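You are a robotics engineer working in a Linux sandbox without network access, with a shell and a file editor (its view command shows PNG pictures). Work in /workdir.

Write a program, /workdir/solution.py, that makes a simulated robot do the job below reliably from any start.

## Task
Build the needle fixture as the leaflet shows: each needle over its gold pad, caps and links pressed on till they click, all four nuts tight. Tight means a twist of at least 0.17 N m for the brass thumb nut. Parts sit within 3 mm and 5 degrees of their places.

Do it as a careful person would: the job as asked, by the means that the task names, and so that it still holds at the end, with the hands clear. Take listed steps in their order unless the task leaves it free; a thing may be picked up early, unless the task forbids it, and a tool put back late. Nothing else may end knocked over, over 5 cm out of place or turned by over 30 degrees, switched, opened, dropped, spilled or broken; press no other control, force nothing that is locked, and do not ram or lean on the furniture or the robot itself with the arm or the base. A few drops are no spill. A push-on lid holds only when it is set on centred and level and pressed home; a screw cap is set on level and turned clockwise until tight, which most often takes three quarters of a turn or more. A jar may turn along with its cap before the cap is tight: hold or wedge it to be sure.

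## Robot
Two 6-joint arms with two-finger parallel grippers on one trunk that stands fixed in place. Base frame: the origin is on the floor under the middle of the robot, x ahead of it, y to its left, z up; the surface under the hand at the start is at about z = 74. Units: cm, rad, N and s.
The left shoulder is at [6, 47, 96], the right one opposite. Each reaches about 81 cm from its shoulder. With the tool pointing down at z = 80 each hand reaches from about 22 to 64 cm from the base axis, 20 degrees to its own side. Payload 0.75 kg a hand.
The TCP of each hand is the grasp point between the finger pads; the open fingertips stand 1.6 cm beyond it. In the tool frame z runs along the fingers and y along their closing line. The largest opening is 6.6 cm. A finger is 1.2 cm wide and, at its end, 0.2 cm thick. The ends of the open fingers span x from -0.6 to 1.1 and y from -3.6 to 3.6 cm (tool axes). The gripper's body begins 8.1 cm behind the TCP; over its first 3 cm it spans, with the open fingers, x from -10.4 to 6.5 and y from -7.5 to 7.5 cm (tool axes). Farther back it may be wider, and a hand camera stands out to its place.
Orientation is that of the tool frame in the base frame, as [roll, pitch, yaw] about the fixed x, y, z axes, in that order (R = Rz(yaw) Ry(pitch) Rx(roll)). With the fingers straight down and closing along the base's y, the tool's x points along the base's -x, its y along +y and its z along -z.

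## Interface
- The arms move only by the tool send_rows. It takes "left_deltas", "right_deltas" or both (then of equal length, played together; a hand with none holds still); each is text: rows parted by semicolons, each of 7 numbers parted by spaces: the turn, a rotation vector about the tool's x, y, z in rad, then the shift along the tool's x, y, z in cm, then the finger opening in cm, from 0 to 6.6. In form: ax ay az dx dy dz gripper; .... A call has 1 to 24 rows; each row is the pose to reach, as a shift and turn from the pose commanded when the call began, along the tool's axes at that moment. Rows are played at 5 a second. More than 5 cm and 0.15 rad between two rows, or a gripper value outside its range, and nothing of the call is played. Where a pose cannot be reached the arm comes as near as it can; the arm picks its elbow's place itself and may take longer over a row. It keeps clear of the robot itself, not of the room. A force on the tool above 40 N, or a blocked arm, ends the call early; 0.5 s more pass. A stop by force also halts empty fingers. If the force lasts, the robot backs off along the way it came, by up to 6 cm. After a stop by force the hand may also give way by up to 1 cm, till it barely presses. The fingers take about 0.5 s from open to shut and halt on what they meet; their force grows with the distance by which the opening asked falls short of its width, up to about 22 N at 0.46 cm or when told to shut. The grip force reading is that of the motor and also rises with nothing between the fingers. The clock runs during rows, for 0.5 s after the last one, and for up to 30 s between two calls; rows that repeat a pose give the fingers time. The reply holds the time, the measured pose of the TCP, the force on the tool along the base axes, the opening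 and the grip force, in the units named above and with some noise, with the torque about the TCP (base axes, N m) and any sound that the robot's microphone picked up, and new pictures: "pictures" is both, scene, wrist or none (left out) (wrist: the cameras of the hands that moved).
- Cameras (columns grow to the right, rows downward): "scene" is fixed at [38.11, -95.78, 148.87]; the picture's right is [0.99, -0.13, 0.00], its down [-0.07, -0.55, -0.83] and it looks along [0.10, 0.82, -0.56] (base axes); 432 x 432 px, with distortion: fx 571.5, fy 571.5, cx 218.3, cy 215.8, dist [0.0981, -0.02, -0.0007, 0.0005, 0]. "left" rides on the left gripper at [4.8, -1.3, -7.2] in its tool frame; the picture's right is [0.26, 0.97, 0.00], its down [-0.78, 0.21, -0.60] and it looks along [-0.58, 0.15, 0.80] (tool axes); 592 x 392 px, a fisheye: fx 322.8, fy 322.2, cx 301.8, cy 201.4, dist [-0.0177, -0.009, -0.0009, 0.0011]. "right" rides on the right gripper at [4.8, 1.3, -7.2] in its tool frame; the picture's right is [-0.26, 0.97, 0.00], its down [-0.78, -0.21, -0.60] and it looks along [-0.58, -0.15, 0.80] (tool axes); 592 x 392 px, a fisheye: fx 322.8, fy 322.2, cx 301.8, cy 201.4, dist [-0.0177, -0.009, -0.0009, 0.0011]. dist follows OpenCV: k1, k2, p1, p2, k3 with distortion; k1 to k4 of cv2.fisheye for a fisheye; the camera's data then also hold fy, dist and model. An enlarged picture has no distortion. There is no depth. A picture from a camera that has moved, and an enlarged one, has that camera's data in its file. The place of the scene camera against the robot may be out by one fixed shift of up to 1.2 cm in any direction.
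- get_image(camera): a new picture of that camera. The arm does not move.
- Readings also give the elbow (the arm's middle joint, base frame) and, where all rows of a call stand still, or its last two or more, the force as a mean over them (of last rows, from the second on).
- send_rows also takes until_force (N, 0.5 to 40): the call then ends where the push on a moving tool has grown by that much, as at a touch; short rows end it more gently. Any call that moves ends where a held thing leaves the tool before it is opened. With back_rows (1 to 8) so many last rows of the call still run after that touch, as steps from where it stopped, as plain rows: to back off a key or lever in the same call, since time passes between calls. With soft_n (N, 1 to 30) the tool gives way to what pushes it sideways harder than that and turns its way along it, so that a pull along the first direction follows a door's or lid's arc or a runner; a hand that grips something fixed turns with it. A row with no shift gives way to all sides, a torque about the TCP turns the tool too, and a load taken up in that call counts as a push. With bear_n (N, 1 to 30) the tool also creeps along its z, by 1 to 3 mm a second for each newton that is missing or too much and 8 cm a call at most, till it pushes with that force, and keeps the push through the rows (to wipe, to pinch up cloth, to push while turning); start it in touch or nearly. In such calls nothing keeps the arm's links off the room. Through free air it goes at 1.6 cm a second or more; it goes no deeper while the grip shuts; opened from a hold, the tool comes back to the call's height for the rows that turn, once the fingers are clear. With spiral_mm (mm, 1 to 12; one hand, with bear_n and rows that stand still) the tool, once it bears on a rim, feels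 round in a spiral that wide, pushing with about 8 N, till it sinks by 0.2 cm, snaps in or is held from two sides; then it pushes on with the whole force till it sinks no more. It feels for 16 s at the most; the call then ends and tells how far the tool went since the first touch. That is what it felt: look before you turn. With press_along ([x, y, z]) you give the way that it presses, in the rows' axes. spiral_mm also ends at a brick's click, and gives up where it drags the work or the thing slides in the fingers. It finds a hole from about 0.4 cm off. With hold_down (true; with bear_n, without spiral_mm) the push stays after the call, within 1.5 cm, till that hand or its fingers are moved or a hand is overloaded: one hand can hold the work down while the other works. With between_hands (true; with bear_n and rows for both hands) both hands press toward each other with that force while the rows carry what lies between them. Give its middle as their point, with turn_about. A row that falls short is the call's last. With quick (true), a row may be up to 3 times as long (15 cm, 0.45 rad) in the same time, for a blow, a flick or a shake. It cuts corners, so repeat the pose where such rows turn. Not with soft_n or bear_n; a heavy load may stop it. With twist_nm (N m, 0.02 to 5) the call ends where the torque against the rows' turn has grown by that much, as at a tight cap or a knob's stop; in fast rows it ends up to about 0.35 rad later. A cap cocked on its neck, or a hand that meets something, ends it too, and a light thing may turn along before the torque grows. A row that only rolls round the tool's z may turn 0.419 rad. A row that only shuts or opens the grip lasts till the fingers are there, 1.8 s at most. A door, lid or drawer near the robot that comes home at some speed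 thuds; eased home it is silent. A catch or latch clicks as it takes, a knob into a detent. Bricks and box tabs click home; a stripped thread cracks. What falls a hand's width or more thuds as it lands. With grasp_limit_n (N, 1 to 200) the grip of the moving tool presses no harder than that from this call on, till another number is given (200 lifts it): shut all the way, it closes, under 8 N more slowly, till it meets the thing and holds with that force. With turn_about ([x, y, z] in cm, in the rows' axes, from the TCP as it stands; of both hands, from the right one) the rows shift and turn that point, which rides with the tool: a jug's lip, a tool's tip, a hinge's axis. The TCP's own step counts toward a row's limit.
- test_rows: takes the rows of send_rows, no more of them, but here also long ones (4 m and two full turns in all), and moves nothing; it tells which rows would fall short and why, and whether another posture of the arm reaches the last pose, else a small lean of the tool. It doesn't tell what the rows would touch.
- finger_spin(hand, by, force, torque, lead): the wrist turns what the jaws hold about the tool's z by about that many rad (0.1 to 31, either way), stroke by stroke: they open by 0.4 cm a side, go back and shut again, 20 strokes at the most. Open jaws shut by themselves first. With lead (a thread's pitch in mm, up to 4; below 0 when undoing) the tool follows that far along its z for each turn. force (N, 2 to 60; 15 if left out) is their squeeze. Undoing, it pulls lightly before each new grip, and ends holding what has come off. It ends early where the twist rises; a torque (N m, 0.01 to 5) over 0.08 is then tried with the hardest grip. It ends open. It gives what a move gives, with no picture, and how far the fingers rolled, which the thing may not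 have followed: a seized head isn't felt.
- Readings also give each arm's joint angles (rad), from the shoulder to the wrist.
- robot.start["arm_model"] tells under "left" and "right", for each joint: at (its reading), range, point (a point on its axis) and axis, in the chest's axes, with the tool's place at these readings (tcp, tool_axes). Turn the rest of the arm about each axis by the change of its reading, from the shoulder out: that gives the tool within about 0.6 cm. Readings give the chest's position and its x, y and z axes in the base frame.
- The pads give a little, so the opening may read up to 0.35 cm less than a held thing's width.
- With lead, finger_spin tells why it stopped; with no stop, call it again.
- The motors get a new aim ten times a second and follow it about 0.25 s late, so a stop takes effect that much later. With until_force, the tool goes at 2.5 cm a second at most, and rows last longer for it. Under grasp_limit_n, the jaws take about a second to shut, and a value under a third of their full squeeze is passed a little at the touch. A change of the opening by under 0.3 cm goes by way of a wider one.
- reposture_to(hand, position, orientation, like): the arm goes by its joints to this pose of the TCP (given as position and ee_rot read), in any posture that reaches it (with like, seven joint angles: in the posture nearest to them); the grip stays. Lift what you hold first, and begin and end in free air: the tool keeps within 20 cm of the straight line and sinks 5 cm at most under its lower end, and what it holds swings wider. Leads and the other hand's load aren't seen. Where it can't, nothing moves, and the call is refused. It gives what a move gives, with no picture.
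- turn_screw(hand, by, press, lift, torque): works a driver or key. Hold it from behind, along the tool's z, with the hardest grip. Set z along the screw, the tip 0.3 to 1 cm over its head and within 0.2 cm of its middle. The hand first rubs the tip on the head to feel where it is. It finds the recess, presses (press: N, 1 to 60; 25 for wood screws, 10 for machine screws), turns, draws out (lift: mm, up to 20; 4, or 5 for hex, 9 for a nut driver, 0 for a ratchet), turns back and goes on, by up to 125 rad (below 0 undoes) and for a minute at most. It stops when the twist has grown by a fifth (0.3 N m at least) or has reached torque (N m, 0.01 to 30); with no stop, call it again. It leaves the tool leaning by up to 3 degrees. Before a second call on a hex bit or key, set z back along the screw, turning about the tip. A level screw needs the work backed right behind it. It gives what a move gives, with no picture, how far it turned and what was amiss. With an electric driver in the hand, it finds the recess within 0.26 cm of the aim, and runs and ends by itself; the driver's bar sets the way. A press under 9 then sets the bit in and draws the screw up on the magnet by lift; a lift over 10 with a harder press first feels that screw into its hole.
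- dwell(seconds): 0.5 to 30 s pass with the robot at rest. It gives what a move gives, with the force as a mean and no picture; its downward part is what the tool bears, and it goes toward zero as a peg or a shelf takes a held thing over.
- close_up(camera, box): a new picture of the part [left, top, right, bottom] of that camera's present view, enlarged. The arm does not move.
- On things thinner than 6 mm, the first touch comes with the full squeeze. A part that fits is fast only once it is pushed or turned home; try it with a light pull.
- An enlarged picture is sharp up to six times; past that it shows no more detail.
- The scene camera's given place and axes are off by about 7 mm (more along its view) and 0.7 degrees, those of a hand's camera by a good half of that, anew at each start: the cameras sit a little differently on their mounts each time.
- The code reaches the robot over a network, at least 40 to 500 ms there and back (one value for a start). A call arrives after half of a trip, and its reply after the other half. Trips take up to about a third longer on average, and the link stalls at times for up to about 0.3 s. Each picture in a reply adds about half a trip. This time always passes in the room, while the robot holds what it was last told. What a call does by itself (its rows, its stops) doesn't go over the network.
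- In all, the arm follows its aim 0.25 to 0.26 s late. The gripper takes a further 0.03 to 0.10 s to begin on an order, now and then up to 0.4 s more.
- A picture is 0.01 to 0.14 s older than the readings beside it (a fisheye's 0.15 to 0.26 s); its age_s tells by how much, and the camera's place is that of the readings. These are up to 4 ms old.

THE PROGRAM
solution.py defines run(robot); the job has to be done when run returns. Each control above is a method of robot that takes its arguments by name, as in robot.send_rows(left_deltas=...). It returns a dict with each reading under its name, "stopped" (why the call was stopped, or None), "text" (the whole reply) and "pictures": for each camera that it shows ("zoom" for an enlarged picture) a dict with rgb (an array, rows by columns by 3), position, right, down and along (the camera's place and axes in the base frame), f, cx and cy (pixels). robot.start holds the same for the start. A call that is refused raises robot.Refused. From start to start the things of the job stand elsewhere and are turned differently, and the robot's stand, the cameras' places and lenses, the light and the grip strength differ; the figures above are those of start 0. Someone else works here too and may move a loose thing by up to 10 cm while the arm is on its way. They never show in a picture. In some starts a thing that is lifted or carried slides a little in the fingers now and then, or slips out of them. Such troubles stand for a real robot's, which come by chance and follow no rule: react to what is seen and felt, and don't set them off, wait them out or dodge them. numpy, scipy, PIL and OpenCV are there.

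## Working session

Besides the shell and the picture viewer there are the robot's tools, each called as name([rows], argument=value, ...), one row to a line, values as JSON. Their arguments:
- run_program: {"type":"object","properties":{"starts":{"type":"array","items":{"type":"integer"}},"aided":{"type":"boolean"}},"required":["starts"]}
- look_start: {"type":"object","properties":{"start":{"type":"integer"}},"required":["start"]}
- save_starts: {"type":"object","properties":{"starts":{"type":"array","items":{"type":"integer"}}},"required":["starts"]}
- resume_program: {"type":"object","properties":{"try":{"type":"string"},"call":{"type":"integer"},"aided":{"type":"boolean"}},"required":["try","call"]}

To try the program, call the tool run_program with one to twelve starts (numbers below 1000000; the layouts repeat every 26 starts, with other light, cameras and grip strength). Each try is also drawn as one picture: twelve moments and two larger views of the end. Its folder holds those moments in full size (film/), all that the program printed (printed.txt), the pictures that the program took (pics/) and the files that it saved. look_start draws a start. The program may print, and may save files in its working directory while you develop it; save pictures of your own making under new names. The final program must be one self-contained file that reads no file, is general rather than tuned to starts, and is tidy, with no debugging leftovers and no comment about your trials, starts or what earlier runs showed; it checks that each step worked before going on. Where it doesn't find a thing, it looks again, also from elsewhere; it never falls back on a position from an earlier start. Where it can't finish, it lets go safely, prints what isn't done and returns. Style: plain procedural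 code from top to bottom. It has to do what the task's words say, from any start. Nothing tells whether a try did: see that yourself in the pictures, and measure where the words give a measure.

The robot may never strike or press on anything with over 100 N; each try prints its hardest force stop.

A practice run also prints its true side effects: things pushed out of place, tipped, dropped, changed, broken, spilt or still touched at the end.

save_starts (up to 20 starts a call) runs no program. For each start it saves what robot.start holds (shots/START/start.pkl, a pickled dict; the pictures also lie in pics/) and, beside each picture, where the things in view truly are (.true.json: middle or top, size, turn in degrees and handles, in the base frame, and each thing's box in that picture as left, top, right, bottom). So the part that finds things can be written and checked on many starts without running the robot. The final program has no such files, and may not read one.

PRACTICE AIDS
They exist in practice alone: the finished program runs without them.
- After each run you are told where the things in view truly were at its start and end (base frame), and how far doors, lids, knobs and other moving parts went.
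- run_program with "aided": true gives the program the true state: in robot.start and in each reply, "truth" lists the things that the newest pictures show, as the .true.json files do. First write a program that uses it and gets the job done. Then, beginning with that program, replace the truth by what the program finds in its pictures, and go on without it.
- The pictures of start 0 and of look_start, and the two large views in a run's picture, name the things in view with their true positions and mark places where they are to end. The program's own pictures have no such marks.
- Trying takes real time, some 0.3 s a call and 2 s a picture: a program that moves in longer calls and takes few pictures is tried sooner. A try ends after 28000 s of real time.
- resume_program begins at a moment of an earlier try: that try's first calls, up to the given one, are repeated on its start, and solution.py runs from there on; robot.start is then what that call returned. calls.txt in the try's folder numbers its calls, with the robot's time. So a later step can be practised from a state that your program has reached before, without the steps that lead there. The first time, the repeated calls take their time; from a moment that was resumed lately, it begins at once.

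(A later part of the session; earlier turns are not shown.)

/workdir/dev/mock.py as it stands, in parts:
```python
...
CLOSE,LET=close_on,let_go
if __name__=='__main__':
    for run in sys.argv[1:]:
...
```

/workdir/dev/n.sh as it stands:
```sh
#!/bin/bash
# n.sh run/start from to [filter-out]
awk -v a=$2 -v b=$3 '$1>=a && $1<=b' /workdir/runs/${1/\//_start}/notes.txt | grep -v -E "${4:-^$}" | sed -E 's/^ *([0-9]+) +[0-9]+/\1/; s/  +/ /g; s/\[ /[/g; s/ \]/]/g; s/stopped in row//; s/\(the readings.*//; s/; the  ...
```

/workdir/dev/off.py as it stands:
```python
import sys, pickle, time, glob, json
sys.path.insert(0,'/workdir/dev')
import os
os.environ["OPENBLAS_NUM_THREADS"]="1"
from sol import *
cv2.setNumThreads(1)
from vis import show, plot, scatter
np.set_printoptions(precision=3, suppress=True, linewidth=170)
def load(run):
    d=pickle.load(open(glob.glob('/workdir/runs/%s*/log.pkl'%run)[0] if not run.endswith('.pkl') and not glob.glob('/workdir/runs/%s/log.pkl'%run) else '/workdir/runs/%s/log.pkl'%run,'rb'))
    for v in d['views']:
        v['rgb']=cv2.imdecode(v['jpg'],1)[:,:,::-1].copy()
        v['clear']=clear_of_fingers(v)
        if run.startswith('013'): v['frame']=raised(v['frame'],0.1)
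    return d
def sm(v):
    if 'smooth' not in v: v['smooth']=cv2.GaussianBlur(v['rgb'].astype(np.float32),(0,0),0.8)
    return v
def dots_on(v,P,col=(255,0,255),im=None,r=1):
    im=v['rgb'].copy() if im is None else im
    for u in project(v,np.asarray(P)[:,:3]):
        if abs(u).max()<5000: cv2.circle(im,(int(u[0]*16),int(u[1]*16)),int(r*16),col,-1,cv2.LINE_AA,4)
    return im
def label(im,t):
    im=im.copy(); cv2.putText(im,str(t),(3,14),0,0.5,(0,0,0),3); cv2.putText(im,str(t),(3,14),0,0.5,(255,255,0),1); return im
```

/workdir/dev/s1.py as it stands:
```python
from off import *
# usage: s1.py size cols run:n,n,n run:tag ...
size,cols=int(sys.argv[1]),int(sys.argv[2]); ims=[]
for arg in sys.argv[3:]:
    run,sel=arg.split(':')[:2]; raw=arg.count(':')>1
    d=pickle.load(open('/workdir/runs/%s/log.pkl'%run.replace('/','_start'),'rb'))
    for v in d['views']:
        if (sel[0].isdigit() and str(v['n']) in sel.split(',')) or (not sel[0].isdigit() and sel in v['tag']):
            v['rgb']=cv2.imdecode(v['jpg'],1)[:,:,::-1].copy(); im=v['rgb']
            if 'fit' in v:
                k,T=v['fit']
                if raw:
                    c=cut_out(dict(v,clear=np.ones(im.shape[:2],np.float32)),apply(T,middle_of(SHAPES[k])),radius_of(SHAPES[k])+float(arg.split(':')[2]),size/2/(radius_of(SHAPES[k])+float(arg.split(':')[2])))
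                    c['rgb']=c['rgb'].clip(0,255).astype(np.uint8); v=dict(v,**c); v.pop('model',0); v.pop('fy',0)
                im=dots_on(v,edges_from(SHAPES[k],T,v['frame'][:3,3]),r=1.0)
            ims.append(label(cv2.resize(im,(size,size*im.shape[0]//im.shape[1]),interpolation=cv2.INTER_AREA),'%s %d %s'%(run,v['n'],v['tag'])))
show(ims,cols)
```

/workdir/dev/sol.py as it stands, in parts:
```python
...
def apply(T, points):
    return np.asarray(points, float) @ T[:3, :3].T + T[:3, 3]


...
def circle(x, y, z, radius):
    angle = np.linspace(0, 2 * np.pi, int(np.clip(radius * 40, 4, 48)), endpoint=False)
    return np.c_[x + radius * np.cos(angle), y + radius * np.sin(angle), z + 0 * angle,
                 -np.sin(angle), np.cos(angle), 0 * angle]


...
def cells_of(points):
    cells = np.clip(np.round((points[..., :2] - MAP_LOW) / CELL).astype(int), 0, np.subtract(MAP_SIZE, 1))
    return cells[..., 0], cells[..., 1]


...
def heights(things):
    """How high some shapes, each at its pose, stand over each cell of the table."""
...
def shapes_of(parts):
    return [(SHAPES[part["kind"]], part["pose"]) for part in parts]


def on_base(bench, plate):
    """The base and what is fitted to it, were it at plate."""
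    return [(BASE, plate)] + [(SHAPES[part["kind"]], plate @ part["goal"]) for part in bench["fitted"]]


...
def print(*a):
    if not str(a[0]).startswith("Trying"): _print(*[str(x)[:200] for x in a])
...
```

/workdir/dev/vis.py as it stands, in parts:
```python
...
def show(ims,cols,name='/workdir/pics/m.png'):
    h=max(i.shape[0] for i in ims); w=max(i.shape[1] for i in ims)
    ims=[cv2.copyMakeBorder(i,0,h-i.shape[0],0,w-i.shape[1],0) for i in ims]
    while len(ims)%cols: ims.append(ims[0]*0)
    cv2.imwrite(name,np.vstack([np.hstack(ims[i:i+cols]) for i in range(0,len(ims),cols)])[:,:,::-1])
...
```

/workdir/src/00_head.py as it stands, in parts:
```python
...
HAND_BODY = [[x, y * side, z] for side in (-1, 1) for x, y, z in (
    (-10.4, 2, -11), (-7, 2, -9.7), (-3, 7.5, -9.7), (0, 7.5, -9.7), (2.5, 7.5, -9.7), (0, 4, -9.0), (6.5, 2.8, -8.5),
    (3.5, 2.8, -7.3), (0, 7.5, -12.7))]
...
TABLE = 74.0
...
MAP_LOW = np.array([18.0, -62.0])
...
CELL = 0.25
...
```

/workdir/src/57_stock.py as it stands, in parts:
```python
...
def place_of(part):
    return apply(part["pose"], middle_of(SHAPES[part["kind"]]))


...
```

```bash
cd /workdir; F='blotch|settle|dots #|sink to|  off|stroke|regrip|->|press [0-9]|heard|in hand|wiggled'; for s in 2; do echo "=== $s"; W=175 dev/n.sh 022/$s 440 520 "$F"; done; echo === 7; W=175 dev/n.sh 022/7 880 950 "$F"
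```

```text
=== 2
440 direct pillar inf
440 relay cost 11.4
440 take pillar right [73. -28.7 75.2] lean 34 x 0.0 w 1.58 span 1.58 cost 5.0
443 seen #100 0.88 [0.05 0.02 0.] [0. 0. -0.]
446 at grip [-1.6 0.5 1.55]
447 TROUBLE the fingers didn't get hold of the pillar
447 direct pillar inf
447 relay cost 11.4
447 take pillar right [73. -28.7 75.2] lean 34 x 0.0 w 1.58 span 1.58 cost 5.0
450 seen #101 0.84 [0.04 0. -0.01] [0. -0. 0.]
453 at grip [1.34 -0.5 1.15]
454 TROUBLE the fingers didn't get hold of the pillar
454 search pillar 2
458 direct pillar inf
458 relay cost 11.4
458 take pillar right [73. -28.7 75.2] lean 34 x 0.0 w 1.58 span 1.58 cost 5.0
461 seen #104 0.87 [-0. 0.02 0.] [0. 0. -0.]
464 at grip [-1.56 0.68 1.57]
465 TROUBLE the fingers didn't get hold of the pillar
465 direct pillar inf
465 relay cost 11.6
465 take pillar right [73. -28.7 75.2] lean 34 x 0.0 w 1.58 span 1.58 cost 5.0
468 seen #105 0.81 [0.01 0.03 -0.01] [0. -0. 0.]
471 at grip [1.33 -0.59 1.2]
472 TROUBLE the fingers didn't get hold of the pillar
472 search pillar 2
476 direct pillar inf
476 relay cost 11.4
476 take pillar right [73. -28.7 75.2] lean 34 x 0.0 w 1.58 span 1.58 cost 5.0
479 seen #108 0.88 [0.04 -0.03 0.] [0. 0. -0.]
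481 TROUBLE  4 (right hand): the force on the tool passed its limit at 40 N 
481 direct pillar inf
481 relay cost 11.5
481 take pillar right [73. -28.7 75.2] lean 34 x 0.0 w 1.58 span 1.58 cost 5.0
485 seen #109 0.88 [0.02 0.04 0.] [0. 0. 0.]
488 at grip [-1.58 0.74 1.55]
489 TROUBLE the fingers didn't get hold of the pillar
489 direct pillar inf
489 relay cost 11.5
489 take pillar right [73.1 -28.7 75.2] lean 34 x 0.0 w 1.58 span 1.58 cost 5.0
492 seen #110 0.81 [-0.16 -0. 0.] [-0. -0. 0.]
495 at grip [1.43 -0.37 1.06]
496 TROUBLE the fingers didn't get hold of the pillar
496 search pillar 2
500 direct pillar inf
500 relay cost 11.4
500 take pillar right [73. -28.7 75.2] lean 34 x 0.0 w 1.58 span 1.58 cost 5.0
503 seen #113 0.88 [0.03 0.05 0.] [0. 0. -0.]
506 at grip [-1.54 0.61 1.6]
507 TROUBLE the fingers didn't get hold of the pillar
507 direct pillar inf
507 relay cost 11.5
507 take pillar right [73. -28.6 75.2] lean 34 x 0.0 w 1.58 span 1.58 cost 5.0
510 seen #114 0.81 [-0.16 -0.02 0.] [-0. 0. 0.]
513 at grip [1.19 -0.66 1.25]
514 TROUBLE the fingers didn't get hold of the pillar
514 search pillar 2
518 direct pillar inf
518 relay cost 11.4
518 take pillar right [73. -28.7 75.2] lean 34 x 0.0 w 1.58 span 1.58 cost 5.0
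=== 7
881 direct nut inf
881 relay cost 10.8
881 take nut right [70.8 -24.8 74.9] lean 34 x 0.0 w 2.38 span 2.38 cost 5.0
884 seen #170 0.83 [-0.01 0.07 -0.] [0. 0. -0.]
886 TROUBLE  4 (right hand): the force on the tool passed its limit at 40 N 
886 direct nut inf
886 relay cost 10.7
886 take nut right [70.8 -24.7 74.9] lean 34 x 0.0 w 2.38 span 2.38 cost 5.0
890 seen #171 0.83 [-0.02 -0.01 -0.] [0. 0. -0.]
892 TROUBLE  4 (right hand): the force on the tool passed its limit at 40 N 
892 direct nut inf
892 relay cost 10.8
892 take nut right [70.7 -24.7 74.9] lean 34 x 0.0 w 2.38 span 2.38 cost 5.0
896 seen #172 0.83 [-0.01 -0.02 -0.] [0. 0. 0.]
899 at grip [-1.82 1. 1.98]
900 TROUBLE the fingers didn't get hold of the nut
900 direct nut inf
900 relay cost 10.9
900 take nut right [70.7 -24.7 74.9] lean 34 x 0.0 w 2.38 span 2.38 cost 5.0
903 seen #173 0.80 [0.03 -0.03 -0.01] [-0. 0. -0.]
906 at grip [1.46 -0.78 1.48]
907 TROUBLE the fingers didn't get hold of the nut
907 search nut 2
911 direct nut inf
911 relay cost 10.8
911 take nut right [70.8 -24.8 74.9] lean 34 x 0.0 w 2.38 span 2.38 cost 5.0
914 seen #176 0.83 [0.01 0.06 -0.01] [0. 0. 0.]
916 TROUBLE  4 (right hand): the force on the tool passed its limit at 40 N 
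916 direct nut inf
916 relay cost 10.9
916 take nut right [70.8 -24.7 74.9] lean 34 x 0.0 w 2.38 span 2.38 cost 5.0
922 seen #177 0.84 [-0.02 0. -0.01] [-0. 0. -0.]
925 at grip [-2.3 2.15 1.65]
926 TROUBLE the fingers didn't get hold of the nut
926 direct nut inf
926 relay cost 11.0
926 take nut right [70.8 -24.7 74.9] lean 34 x 0.0 w 2.38 span 2.38 cost 5.0
929 seen #178 0.80 [0.03 -0.05 -0.01] [-0. 0. -0.]
932 at grip [1.52 -0.72 1.47]
933 TROUBLE the fingers didn't get hold of the nut
933 search nut 2
937 direct nut inf
937 relay cost 10.9
937 take nut right [70.8 -24.8 74.9] lean 34 x 0.0 w 2.38 span 2.38 cost 5.0
939 seen #181 0.80 [0.06 -0.01 -0.01] [-0. 0. -0.]
942 at grip [1.51 -0.77 1.46]
943 TROUBLE the fingers didn't get hold of the nut
943 direct nut inf
943 relay cost 10.8
943 take nut right [70.8 -24.8 74.9] lean 34 x 0.0 w 2.38 span 2.38 cost 5.0
946 seen #182 0.84 [-0.05 0.08 -0.] [-0. 0. 0.]
949 at grip [-1.88 0.96 1.93]
950 TROUBLE the fingers didn't get hold of the nut
950 search nut 2
```

```bash
cd /workdir; F='blotch|settle|dots #|sink to|  off|stroke|regrip|press [0-9]|heard|wiggled'; echo === 6; W=175 dev/n.sh 022/6 80 700 "$F" | grep -v -E "at grip|shut|down|direct|relay cost" | cut -c1-150 | tail -75
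```

```text
=== 6
233 drag plan 19.0 right 27 [39.1 -11.7] -10 ['pillar', 'pillar', 'pillar', 'nut', 'nut', 'nut']
233 take nut right [51.5 -17.7 74.9] lean 0 x 0.0 w 2.38 span 2.38 cost 0.0
239 seen #61 0.80 [-0.02 0.12 -0.] [-0. 0. -0.]
244 put nut [53.2 -19. 74.] lean 0 cost 2.0
246 in hand #62 [0.7 0.65 0.64 0.59] w 2.29 [0.04 -0.01 -0.05 -0. 0. -0.]
249 drag plan 18.0 right 27 [39.1 -11.7] -10 ['pillar', 'pillar', 'pillar', 'nut', 'nut']
249 take nut right [37.9 0.8 74.9] lean 0 x 0.0 w 2.38 span 2.38 cost 0.0
251 seen #63 0.76 [-0.08 0.13 -0.] [-0. 0. -0.]
256 put nut [32.5 -24. 74.] lean 0 cost 2.4
259 in hand #64 [0.68 0.62 0.61 0.6] w 2.25 [0.23 -0.01 -0.18 -0. 0.1 -0.]
262 drag plan 17.0 right 27 [39.1 -11.7] -10 ['pillar', 'pillar', 'pillar', 'nut']
262 take nut right [37.9 -17.4 74.9] lean 0 x 0.0 w 2.38 span 2.38 cost 0.0
264 seen #65 0.82 [-0.18 0.04 -0.] [0. 0. -0.]
269 put nut [37.8 -25.8 74.] lean 0 cost 2.2
272 in hand #66 [0.8 0.76 0.75 0.71] w 2.25 [0.04 -0.01 0.02 0. -0.1 0.]
275 drag plan 16.0 right 27 [39.1 -11.7] -10 ['pillar', 'pillar', 'pillar']
275 take pillar right [50.4 -13.1 75.2] lean 0 x 0.0 w 1.58 span 1.58 cost 0.0
278 seen #67 0.81 [-0.05 0.01 -0.] [-0. -0. -0.]
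283 put pillar [32.2 -28.8 74.] lean 0 cost 2.2
286 in hand #68 [0.61 0.67 0.66 0.65] w 1.40 [0.21 0.04 -0.43 -0. 0.1 0.]
289 drag plan 15.0 right 27 [39.1 -11.7] -10 ['pillar', 'pillar']
289 take pillar right [42.9 -16.3 75.2] lean 9 x 0.0 w 1.58 span 1.58 cost 0.0
291 seen #69 0.85 [-0.01 0.05 -0.] [-0. 0. -0.]
296 put pillar [50.2 -31.5 74.] lean 0 cost 2.3
298 in hand #70 [0.66 0.66 0.65 0.65] w 1.40 [0.08 0. 0.08 -0. 0.3 -0.]
301 drag plan 14.0 right 27 [39.1 -11.7] -10 ['pillar']
301 take pillar left [33.4 -6.1 75.2] lean 9 x 0.0 w 1.58 span 1.58 cost 0.0
306 seen #71 0.87 [0.03 0.08 -0.] [-0. 0. -0.]
311 put pillar [33.5 3.5 74.] lean 0 cost 2.4
314 in hand #72 [0.6 0.66 0.65 0.67] w 1.38 [0.13 0.02 -0.1 -0. 1.6 -0.]
317 drag plan 13.0 right 27 [39.1 -11.7] -10 []
317 pull 27 cost 2.7 lean 26 along 0.73
328 dragged [-1.07 -0.36 -0.44] w 1.06 F [8. 10. -7.] Mz -0.44 
329 dragged [-0.15 0.29 -0.45] w 1.05 F [8. 8. -2.] Mz -0.44 
342 base at [39.1 -11.4] -8 out -1.2
342 take cap left [41. 13.7 74.8] lean 17 x 0.0 w 1.57 span 1.57 cost 0.0
347 seen #79 0.86 [0.06 -0.04 -0.] [-0. 0. -0.]
354 in hand #80 [0.75 0.71 0.7 0.69] w 1.47 [-0.08 0.02 -0.1 -0. -0.1 -0.]
361 in hand #81 [0.84 0.8 0.79 0.78] w 1.47 [-0.08 0.02 -0.1 -0. -0.1 -0.]
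365 in hand #82 [0.82 0.78 0.77 0.75] w 1.47 [-0.08 0.02 -0.1 -0. -0.1 -0.]
372 FITTED cap True
372 take cap left [44.6 18.2 74.8] lean 26 x 0.0 w 1.57 span 1.57 cost 0.0
377 seen #83 0.88 [-0.02 0.01 -0.] [0. 0. 0.]
385 in hand #84 [0.77 0.72 0.71 0.71] w 1.47 [-0.26 0.03 -0.02 0. -0.3 0.]
389 in hand #85 [0.85 0.8 0.79 0.76] w 1.47 [-0.26 0.03 -0.02 0. -0.3 0.]
395 FITTED cap True
395 take red link left [37.3 35.2 75.5] lean 9 x 0.0 w 1.08 span 1.08 cost 0.0
399 seen #86 0.86 [0.03 0. -0.] [0. -0. -0.5]
406 in hand #87 [0.49 0.56 0.55 0.17] w 0.97 [-0.14 0.01 0.24 0. 0. -0.]
410 in hand #88 [0.63 0.58 0.57 0.33] w 0.97 [-0.14 0.02 0.24 0. 0. -0.]
417 FITTED red link True
417 take black link left [32.9 14.1 75.5] lean 0 x 0.0 w 1.08 span 1.08 cost 0.0
421 seen #89 0.64 [0. 0.03 -0.] [-0. -0. -0.1]
426 put black link [39. 4. 74.] lean 0 cost 1.2
428 in hand #90 [0.77 0.72 0.72 0.7] w 0.99 [-0.09 -0.02 0.12 0. -0. 0.]
431 take black link right [39. 4. 75.5] lean 9 x 0.0 w 1.08 span 1.08 cost 0.0
436 seen #91 0.89 [-0.02 0.09 0.] [0. 0. 0.5]
444 in hand #92 [0.44 0.5 0.49 0.37] w 0.97 [-0.15 -0.11 1.12 0. 0.2 0.]
451 in hand #93 [0.52 0.24 0.14 0.25] w 0.97 [-0.15 -0.12 1.12 0. 0.2 0.]
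463 check #94 0.57 [-0.17 -0.08 0.15] [0. 0. 0.6] truth 
475 TROUBLE  3 (right hand): the force on the tool passed its limit at 48 N 
479 check #95 0.22 [-0.77 0.56 0.11] [0. -0. -5.2] truth 
481 check #96 0.07 [-0.04 0.38 0.15] [0. -0. 7.] truth 
481 TROUBLE the black link isn't in place
481 search black link 2
485 search black link 4
493 search black link 14
527 search black link 14
568 inspect black link 0.40 -> 0.31 [50.3 22.5 75.5] lean 0
568 search black link 2
575 search black link 4
583 search black link 14
617 search black link 14
658 inspect black link 0.38 -> 0.33 [50.3 22.5 75.5] lean 0
658 STOPPED Traceback (most recent call last):
```

```bash
cd /workdir; F='blotch'; W=175 dev/n.sh 022/6 431 481 "$F"; ls runs/022_start2/film | head -20; cd dev; python3 s1.py 400 4 022/2:100,101,102,103 022/7:170,173,174,175 022/6:91,92,93,94,95,96,97,98
```

```text
431 direct black link 1.0
431 take black link right [39. 4. 75.5] lean 9 x 0.0 w 1.08 span 1.08 cost 0.0
436 seen #91 0.89 [-0.02 0.09 0.] [0. 0. 0.5]
439 at grip [0.14 -0.01 -0.13]
440 shut 0.97 of 1.08
444 dots #92 28 [-0.04 0.05 0.02] [0. -0.1 -0.]
444 in hand #92 [0.44 0.5 0.49 0.37] w 0.97 [-0.15 -0.11 1.12 0. 0.2 0.]
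446 settle [-0.07 -0.02 -0.02]
447 settle [-0.13 -0.09 -0.09]
449 settle [-0.09 -0.07 0.07]
450 settle [-0. -0.06 -0.01]
451 dots #93 23 [0.01 0.01 0.] [0. -0. 0.]
451 in hand #93 [0.52 0.24 0.14 0.25] w 0.97 [-0.15 -0.12 1.12 0. 0.2 0.]
451 off [0.02 0.1 1.6]
452 sink to 0.55 [0.08 0.05 0.67] w 0.97 F [1. -1. 2.] Mz 0.08 
453 press 8 [-0.18 -0.17 0.14] w 0.97 F [-1. -0. 2.] Mz 0.00 
454 press 14 [-0.22 -0.26 -0.1] w 0.97 F [0. 1. 15.] Mz 0.00 
455 press 19 [-0.2 -0.25 -0.12] w 0.97 F [0. 0. 26.] Mz -0.01 
456 press 23 [-0.18 -0.23 -0.12] w 0.97 F [-2. -0. 27.] Mz 0.02 
457 press 27 [-0.16 -0.21 -0.14] w 0.97 F [1. 0. 32.] Mz 0.07 
458 press 31 [-0.16 -0.22 -0.13] w 0.97 F [-3. -4. 32.] Mz 0.15 
463 dots #94 26 [-0.02 -0.04 -0.] [-0.1 0.1 -0.]
463 check #94 0.57 [-0.17 -0.08 0.15] [0. 0. 0.6] truth 
466 settle [-0.22 -0.06 -0.11]
467 settle [-0.3 -0.15 -0.35]
469 heard: thud
469 settle [0.18 0.03 -0.15]
470 settle [0.17 0.07 -0.03]
471 press 8 [-0.32 -0.28 0.39] w 0.01 F [0. -2. 3.] Mz -0.07 
472 press 14 [-0.53 -0.54 -0.48] w 0.01 F [1. -0. 4.] Mz 0.02 
473 press 19 [-0.65 -0.69 -1.49] w 0.01 F [1. 2. 4.] Mz 0.04 
474 press 23 [-0.66 -0.76 -1.86] w 0.01 F [-4. -5. 30.] Mz 0.09 
475 TROUBLE  3 (right hand): the force on the tool passed its limit at 48 N 
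479 dots #95 28 [0. 0. 0.02] [-0.1 0. 0.]
479 check #95 0.22 [-0.77 0.56 0.11] [0. -0. -5.2] truth 
481 dots #96 32 [0.04 0.02 -0.] [0. -0.1 -0.]
481 check #96 0.07 [-0.04 0.38 0.15] [0. -0. 7.] truth 
481 TROUBLE the black link isn't in place
481 search black link 2
00_0s.png
01_36s.png
02_79s.png
03_136s.png
04_224s.png
05_329s.png
06_470s.png
07_655s.png
08_858s.png
09_1065s.png
10_1249s.png
11_1430s.png
```

View /workdir/pics/m.png

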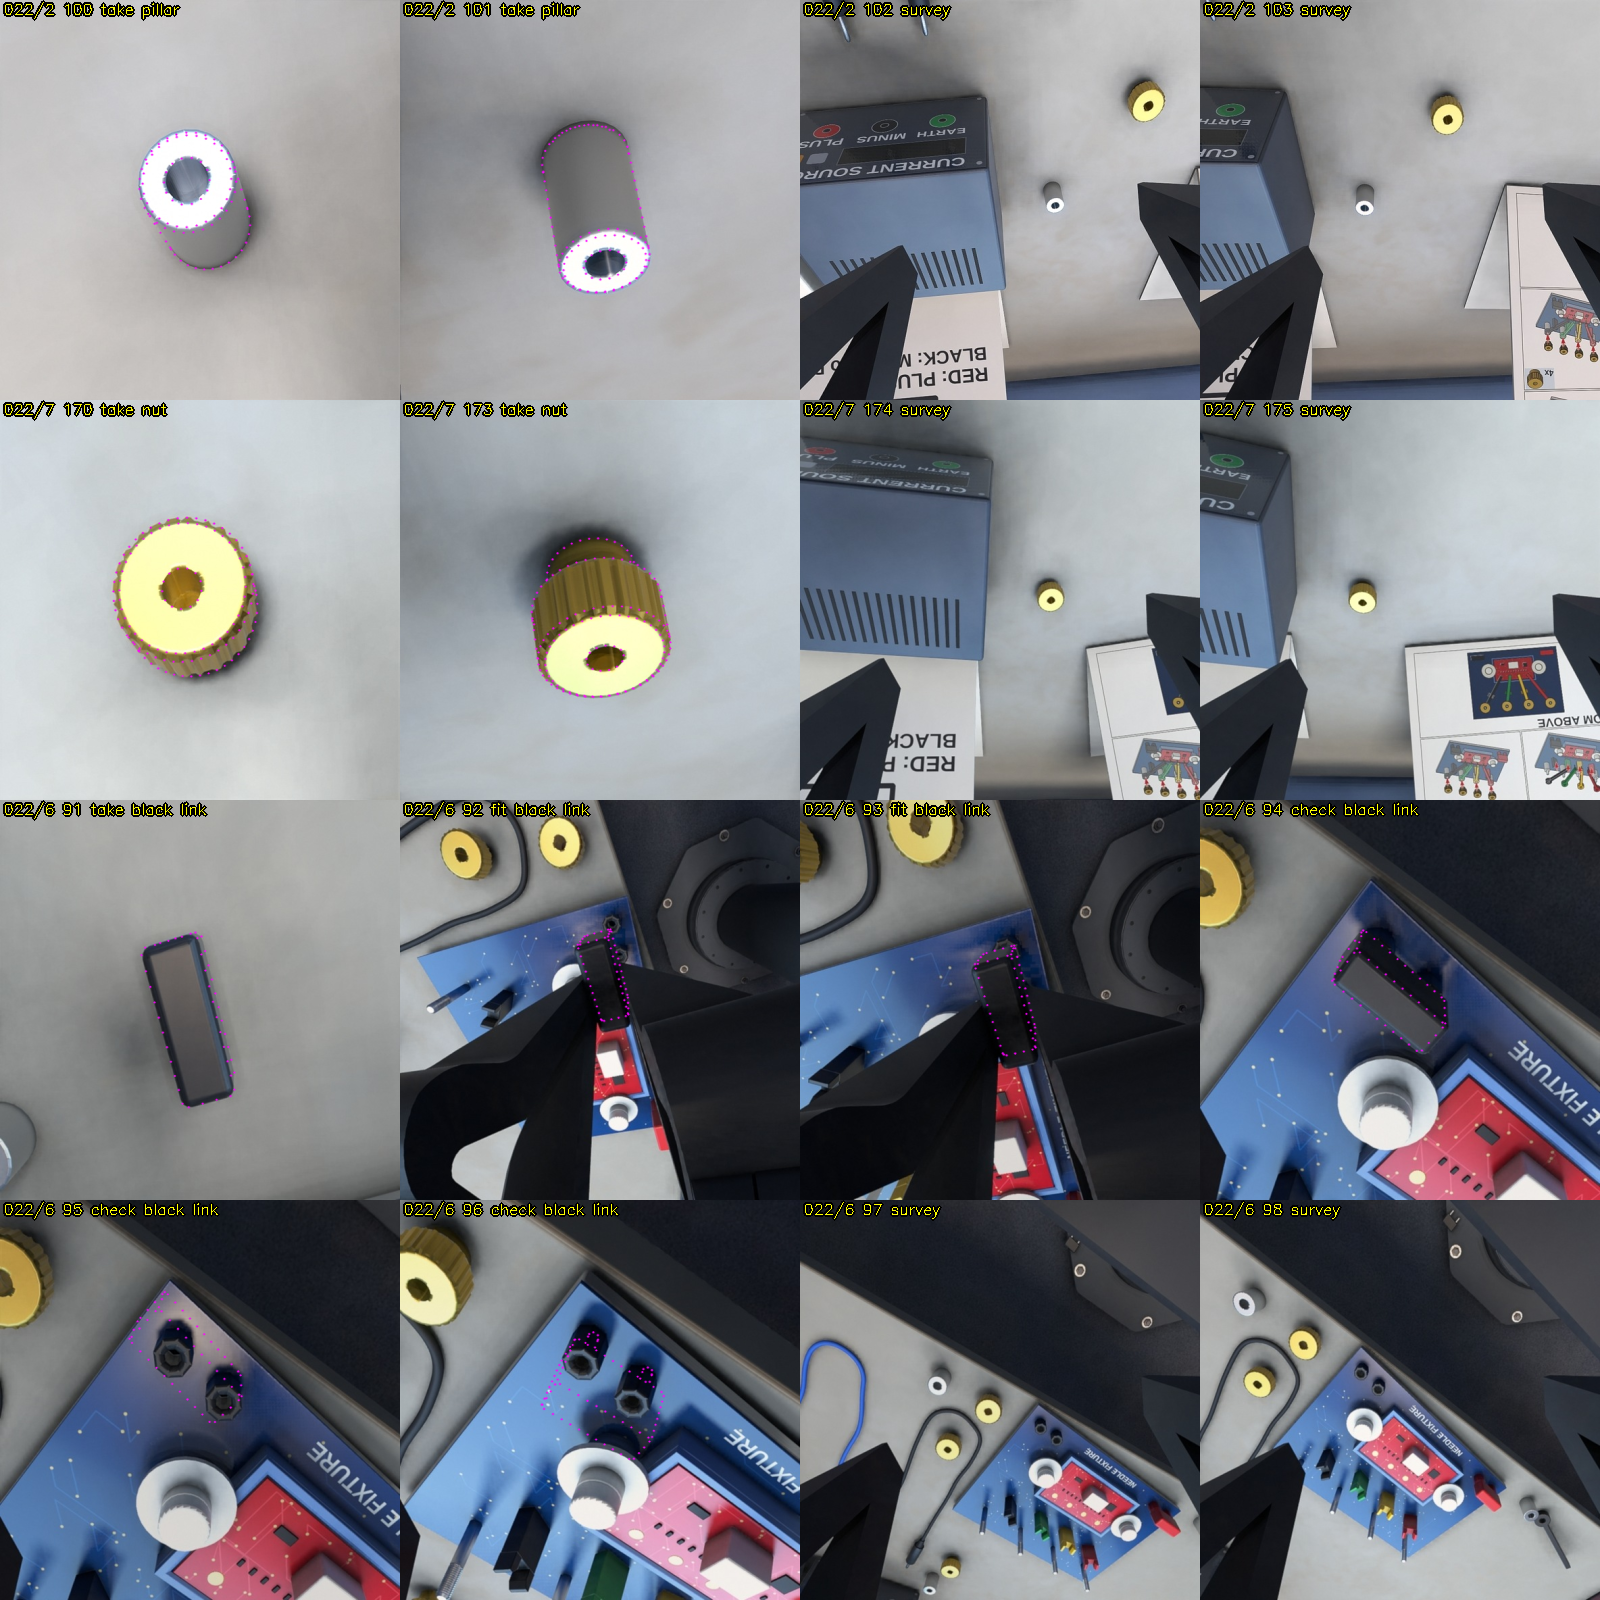

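View /workdir/runs/022_start2/film.png

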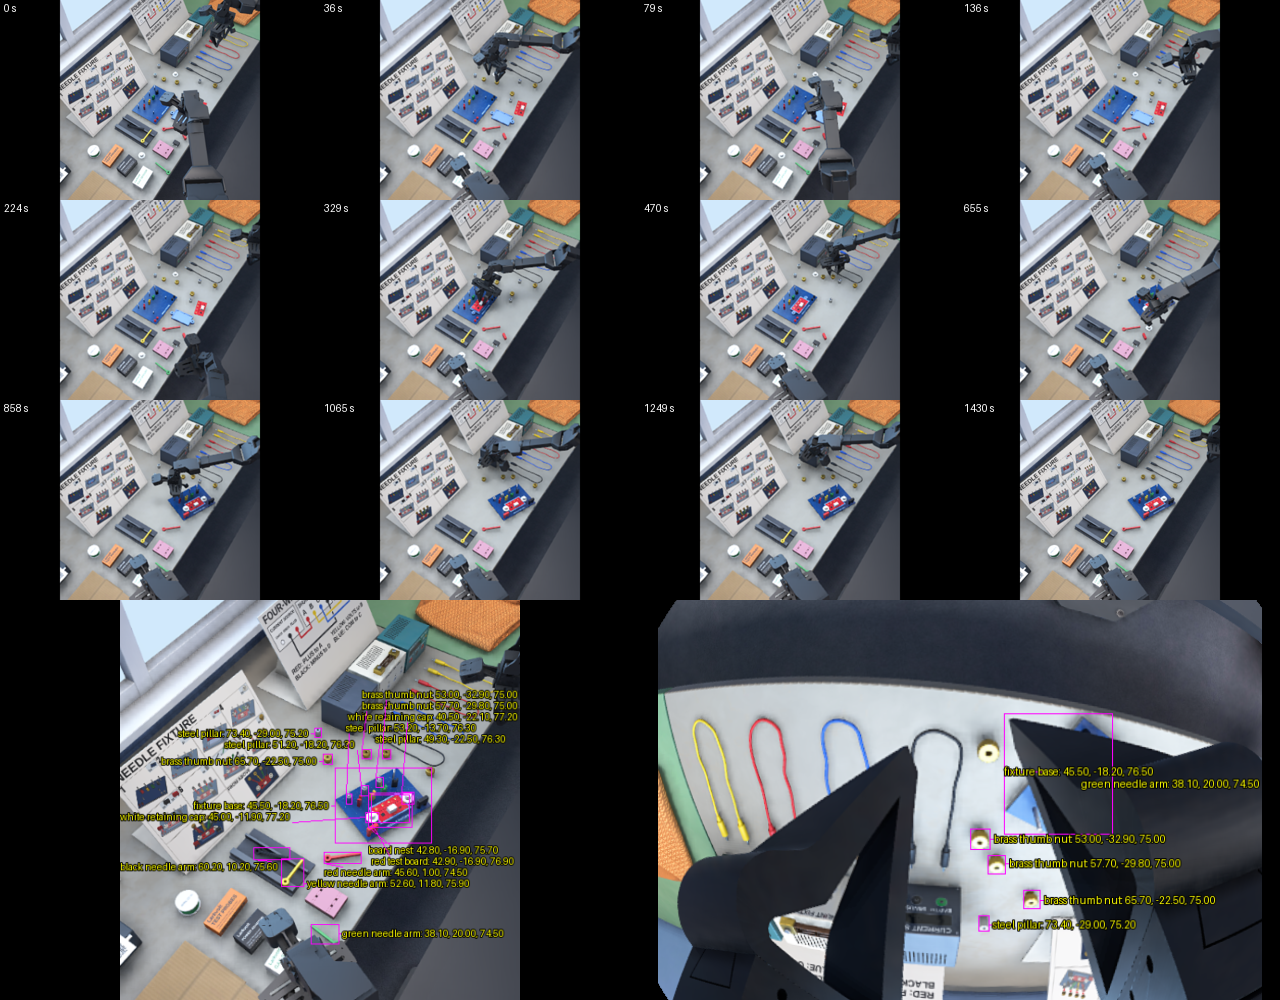

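```bash
cd /workdir; F='blotch|settle|dots #|  off|stroke|regrip|press [0-9]|wiggled|direct|relay cost'; grep -n "TROUBLE" runs/022_start8/notes.txt | cut -c1-110 | head -8; W=150 dev/n.sh 022/8 0 720 "$F" | grep -E "take pillar|put pillar|TROUBLE|heard|base at|search|FITTED" | head -60
```

```text
324: 438 1579 TROUBLE stopped in row 8 (right hand): the held thing left the tool; the commanded pose is now t
332: 458 1636 TROUBLE stopped in row 24 (right hand): the held thing left the tool; the commanded pose is now 
401: 549 1916 TROUBLE the pillar won't go in
410: 565 1967 TROUBLE stopped in row 6 (right hand): the held thing left the tool; the commanded pose is now t
417: 581 2026 TROUBLE stopped in row 3 (right hand): the force on the tool passed its limit at 40 N (the readi
422: 586 2040 TROUBLE stopped in row 3 (right hand): the force on the tool passed its limit at 40 N (the readi
426: 589 2050 TROUBLE stopped in row 7 (right hand): the force on the tool passed its limit at 40 N (the readi
431: 594 2065 TROUBLE stopped in row 3 (right hand): the force on the tool passed its limit at 40 N (the readi
106 search yellow arm 2
141 FITTED nest True
165 FITTED board True
216 take pillar right [47.4 -17.3 75.2] lean 0 x 0.0 w 1.58 span 1.58 cost 0.0
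223 put pillar [32.8 -30.5 74.] lean 0 cost 2.4
251 base at [41.3 -13.5] -23 out -1.3
283 heard: snap
286 FITTED cap True
306 heard: snap
307 heard: pop
308 heard: snap
309 FITTED cap True
335 heard: snap
339 FITTED red link True
377 heard: snap
380 FITTED black link True
380 take pillar right [33. -30.4 75.2] lean 0 x 0.0 w 1.58 span 1.58 cost 0.0
400 FITTED pillar True
400 take pillar right [57.3 -23.7 75.2] lean 9 x 0.0 w 1.58 span 1.58 cost 0.0
430 FITTED pillar True
430 take pillar right [52.8 -22.9 75.2] lean 0 x 0.0 w 1.58 span 1.58 cost 0.0
438 TROUBLE  8 (right hand): the held thing left the tool
439 search pillar 2
449 take pillar right [64.6 -16.9 75.2] lean 26 x 0.0 w 1.58 span 1.58 cost 0.0
458 TROUBLE  24 (right hand): the held thing left the tool
459 search pillar 2
465 search pillar 4
477 take pillar right [54.5 -15.4 74.8] lean 38 x 0.0 w 1.58 span 1.58 cost 5.0
484 put pillar [52.8 -18.5 74.] lean 0 cost 2.8
490 take pillar right [52.9 -18.5 75.2] lean 0 x 0.0 w 1.58 span 1.58 cost 0.0
549 TROUBLE the pillar won't go in
550 put pillar [50.5 -20.5 74.] lean 0 cost 2.7
556 take pillar right [50.7 -20.4 75.2] lean 0 x 0.0 w 1.58 span 1.58 cost 0.0
565 TROUBLE  6 (right hand): the held thing left the tool
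566 search pillar 2
577 take pillar right [63.9 -24.7 74.8] lean 38 x 0.0 w 1.58 span 1.58 cost 5.0
581 TROUBLE  3 (right hand): the force on the tool passed its limit at 40 N 
581 take pillar right [64.1 -24.7 74.8] lean 38 x 0.0 w 1.58 span 1.58 cost 5.0
586 TROUBLE  3 (right hand): the force on the tool passed its limit at 40 N 
586 take pillar right [64.1 -24.7 74.8] lean 47 x 0.0 w 1.58 span 1.58 cost 5.0
589 TROUBLE  7 (right hand): the force on the tool passed its limit at 40 N 
589 take pillar right [64.1 -24.7 74.8] lean 38 x 0.0 w 1.58 span 1.58 cost 5.0
594 TROUBLE  3 (right hand): the force on the tool passed its limit at 40 N 
594 take pillar right [64.1 -24.7 74.8] lean 47 x 0.0 w 1.58 span 1.58 cost 5.0
597 TROUBLE  7 (right hand): the force on the tool passed its limit at 40 N 
597 take pillar right [64.1 -24.7 74.8] lean 38 x 0.0 w 1.58 span 1.58 cost 5.0
601 TROUBLE the pillar doesn't lie as it did
601 search pillar 2
609 take pillar right [51.2 -20.7 74.8] lean 39 x 0.0 w 1.58 span 1.58 cost 5.0
615 TROUBLE  6 (right hand): the force on the tool passed its limit at 41 N 
615 take pillar right [51.2 -20.7 74.8] lean 39 x 0.0 w 1.58 span 1.58 cost 5.0
622 TROUBLE  6 (right hand): the force on the tool passed its limit at 42 N 
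622 take pillar right [51.2 -20.7 74.8] lean 39 x 0.0 w 1.58 span 1.58 cost 5.0
629 TROUBLE  6 (right hand): the force on the tool passed its limit at 40 N 
629 take pillar right [51.2 -20.7 74.8] lean 41 x 0.0 w 1.58 span 1.58 cost 5.8
636 TROUBLE  4 (right hand): the force on the tool passed its limit at 48 N 
636 take pillar right [51.2 -20.7 74.8] lean 39 x 0.0 w 1.58 span 1.58 cost 5.0
643 TROUBLE  6 (right hand): the force on the tool passed its limit at 42 N 
643 take pillar right [51.2 -20.7 74.8] lean 39 x 0.0 w 1.58 span 1.58 cost 5.0
650 TROUBLE  5 (right hand): the force on the tool passed its limit at 40 N 
```

```bash
cd /workdir; W=150 dev/n.sh 022/17 0 800 blotch | grep -E "black arm|TROUBLE|heard|search" | head -50; for s in 10 11 7; do echo == $s;  W=150 dev/n.sh 022/$s 0 880 blotch | grep -E "TROUBLE|heard: (thud|crack)|search" | head; done; grep -h "FITTED" runs/02[02]_*/notes.txt | awk '{$1="";$2="";print}' | sort | uniq -c
```

```text
93 inspect black arm 0.47 -> 0.26 [49. -0.8 76.2] lean 89
93 search black arm 14
131 inspect black arm 0.51 -> 0.42 [66.3 -30.7 76.4] lean 122
138 inspect black arm 0.40 -> 0.25 [30.6 17.9 76.2] lean 105
138 search black arm 14
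179 inspect black arm 0.42 -> 0.30 [66.2 -8.4 76.3] lean 66
183 inspect black arm 0.40 -> 0.32 [66.3 -8.4 76.3] lean 59
187 inspect black arm 0.40 -> 0.32 [51.5 -2.2 76.] lean 123
191 inspect black arm 0.39 -> 0.32 [66.2 -8.4 76.3] lean 65
303 heard: snap
322 heard: snap
369 heard: snap
399 TROUBLE the black link isn't in place
399 search black link 2
413 TROUBLE the fingers didn't get hold of the black link
450 heard: snap
525 TROUBLE the fingers didn't get hold of the pillar
528 TROUBLE the pillar doesn't lie as it did
528 search pillar 2
595 TROUBLE the yellow arm doesn't lie as it did
595 search yellow arm 2
615 search yellow arm 2
688 search black arm 14
726 inspect black arm 0.47 -> 0.49 [66.8 -30.4 75.6] lean 124
730 inspect black arm 0.43 -> 0.17 [38.3 -24.3 74.5] lean 111
737 inspect black arm 0.39 -> 0.21 [40.9 17.8 75.4] lean 97
741 inspect black arm 0.38 -> 0.24 [29.6 17.8 74.7] lean 72
741 search black arm 14
782 inspect black arm 0.52 -> 0.14 [48.7 -0.7 75.8] lean 96
786 inspect black arm 0.42 -> 0.32 [66.2 -8.4 76.4] lean 69
790 inspect black arm 0.42 -> 0.29 [66.4 -8.4 76.2] lean 56
== 10
174 TROUBLE the fingers didn't get hold of the nut
177 TROUBLE the nut doesn't lie as it did
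177 search nut 2
449 TROUBLE the pillar won't go in
== 11
737 TROUBLE  5 (right hand): the held thing left the tool
738 search nut 2
== 7
154 TROUBLE no way to move the green arm
154 search green arm 2
165 TROUBLE no way to move the green arm
165 search green arm 2
192 search green arm 2
566 TROUBLE  9 (right hand): the held thing left the tool
566 search green arm 2
827 TROUBLE  11 (right hand): the force on the tool passed its limit at 40 N 
834 TROUBLE  4 (right hand): the force on the tool passed its limit at 40 N 
842 TROUBLE the fingers didn't get hold of the nut
      5   FITTED black arm
      4   FITTED black arm True
      7   FITTED black link
      7   FITTED black link True
      8   FITTED board
      8   FITTED board True
     16   FITTED cap
     16   FITTED cap True
      6   FITTED green arm
      5   FITTED green arm True
      8   FITTED nest
      8   FITTED nest True
     12   FITTED nut
     15   FITTED nut True
     28   FITTED pillar
     25   FITTED pillar True
      7   FITTED red arm
      5   FITTED red arm True
      8   FITTED red link
      8   FITTED red link True
      6   FITTED yellow arm
      5   FITTED yellow arm True
```

```bash
cd /workdir/dev; cat vis.py | head -40; cat > w7.py <<'E'
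from off import *
import zlib
def snap(run,call):
    d=pickle.load(open('/workdir/runs/%s/log.pkl'%run,'rb'))
    k=max(c for c in d['snap'] if c!='ready' and c<=call)
    return d,pickle.loads(zlib.decompress(d['snap'][k]))
def draw(bench,c,R=22,S=20,pts=()):
    h=np.maximum(bench['clutter'],0); th=heights(on_base(bench,bench['plate'])+shapes_of(bench['parts']))
    im=cv2.applyColorMap((h*18).astype(np.uint8),cv2.COLORMAP_JET)[:,:,::-1].copy(); im[h==0]=230; im[(h==0)&~bench['free']]=160; im[th>0]=(90,90,90)
    i,j=cells_of(np.array(c)); r=int(R/CELL); i0,j0=max(0,i-r),max(0,j-r)
    im=cv2.resize(im[i0:i+r,j0:j+r],None,fx=S*CELL,fy=S*CELL,interpolation=cv2.INTER_NEAREST)
    for p in pts:
        u=((p[:2]-MAP_LOW)/CELL-[i0,j0])*S*CELL
        cv2.circle(im,(int(u[1]),int(u[0])),3,(255,0,255),-1); cv2.putText(im,'%.0f'%(p[2]-TABLE),(int(u[1])+3,int(u[0])),0,0.4,(0,0,0),1)
    return im
if __name__=='__main__':
  ims=[]
  for run,call,kind,calls in (('022_start2',440,'pillar',(446,453)),('022_start7',896,'nut',(899,906)),('022_start8',577,'pillar',(581,589))):
    d,bench=snap(run,call); arm=bench['arms'][0]
    part=max([p for p in bench['parts'] if p['kind']==kind],key=lambda p:place_of(p)[0])
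    for c in calls:
        s=[s for s in d['sent'] if s['call']<=c][-1]
        print(run,c,s['F'],s['stopped'] and s['stopped'][:50],s['tip'][:3,3],s['tip'][:3,2],s['tip'][:3,0],s['w'])
        ims.append(draw(bench,place_of(part),pts=apply(s['tip'],np.r_[HAND_BODY,[[0,0,0]]]),R=18,S=14))
  show(ims,3)
E
python3 w7.py
```

```text
import numpy as np, cv2, pickle
from scipy.spatial.transform import Rotation as Rot
from scipy.optimize import least_squares
from scipy.spatial import cKDTree
np.set_printoptions(precision=3, suppress=True, linewidth=170)
def cam_of(pic):
    C=np.array([pic["right"], pic["down"], pic["along"]], float).T
    U,_,V=np.linalg.svd(C)
    return np.array(pic["position"], float), U@V
def proj(pic, c, C, P):
    X=(np.atleast_2d(P)-c)@C
    if pic.get("model")=="fisheye":
        r = np.hypot(X[:, 0], X[:, 1])+1e-9; th = np.arctan2(r, X[:, 2]); k = pic["dist"]
        d = th * (1 + k[0]*th**2 + k[1]*th**4 + k[2]*th**6 + k[3]*th**8) / r
        return np.c_[pic["cx"] + pic["f"]*X[:, 0]*d, pic["cy"] + pic["fy"]*X[:, 1]*d]
    x=X[:,:2]/X[:,2:]
    if pic.get("model")=="radial":
        k=pic["dist"]; r2=(x**2).sum(1,keepdims=True)
        x=x*(1+k[0]*r2+k[1]*r2**2)+np.c_[2*k[2]*x[:,0]*x[:,1]+k[3]*(r2[:,0]+2*x[:,0]**2),k[2]*(r2[:,0]+2*x[:,1]**2)+2*k[3]*x[:,0]*x[:,1]]
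    return x*pic["f"]+[pic["cx"],pic["cy"]]
def rays(pic, C, uv):
    uv=np.atleast_2d(uv).astype(float)
    x=(uv-[pic["cx"],pic["cy"]])/[pic["f"],pic.get("fy",pic["f"])]
    if pic.get("model")=="fisheye":
        d=np.hypot(x[:,0],x[:,1])+1e-9; th=d.copy(); k=pic["dist"]
        for _ in range(8): th=d/(1 + k[0]*th**2 + k[1]*th**4 + k[2]*th**6 + k[3]*th**8)
        v=np.c_[x*(np.sin(th)/d)[:,None],np.cos(th)]
    else:
        v=np.c_[x,np.ones(len(x))]; v/=np.linalg.norm(v,axis=1,keepdims=True)
    return v@C.T
def on_plane(pic,c,C,uv,z):
    d=rays(pic,C,uv); return c+d*((z-c[2])/d[:,2:])
def ortho(pic,c,C,x0,x1,y0,y1,z,s):
    xs=np.arange(x1,x0,-1/s); ys=np.arange(y1,y0,-1/s)
    X,Y=np.meshgrid(xs,ys,indexing='ij')
    uv=proj(pic,c,C,np.c_[X.ravel(),Y.ravel(),np.full(X.size,z)]).astype(np.float32)
    return cv2.remap(pic["rgb"],uv[:,0].reshape(X.shape),uv[:,1].reshape(X.shape),cv2.INTER_CUBIC)
def show(ims,cols,name='/workdir/pics/m.png'):
    h=max(i.shape[0] for i in ims); w=max(i.shape[1] for i in ims)
    ims=[cv2.copyMakeBorder(i,0,h-i.shape[0],0,w-i.shape[1],0) for i in ims]
022_start2 446 [-3.5   1.   11.5  -0.68  0.5  -0.4 ] None [ 73.81  -28.16   77.408] [ 0.588  0.008 -0.809] [0.809 0.017 0.588] 3.17
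022_start2 453 [-19.    -5.5   11.6   -0.59   0.    -0.26] None [ 73.859 -28.156  76.921] [ 0.58   0.005 -0.814] [-0.814 -0.011 -0.58 ] 3.12
022_start7 899 [-17.6   -4.6   16.9   -0.99   0.31  -0.47] None [ 71.458 -23.73   77.49 ] [ 0.593  0.011 -0.805] [0.805 0.028 0.593] 3.96
022_start7 906 [-18.    -4.6   12.9   -0.85   0.12  -0.35] None [ 71.477 -23.977  76.875] [ 0.583  0.007 -0.812] [-0.812 -0.019 -0.583] 3.96
022_start8 581 [-6.9  -0.5   1.3  -0.14 -0.21 -0.12] stopped in row 3 (right hand): the force on the to [ 63.941 -29.1    83.706] [ 0.166  0.628 -0.761] [0.091 0.758 0.646] 6.59
022_start8 589 [-5.1  -0.3   0.    0.   -0.09 -0.2 ] stopped in row 7 (right hand): the force on the to [ 64.091 -29.738  85.034] [ 0.186  0.719 -0.669] [0.119 0.66  0.742] 6.59
```

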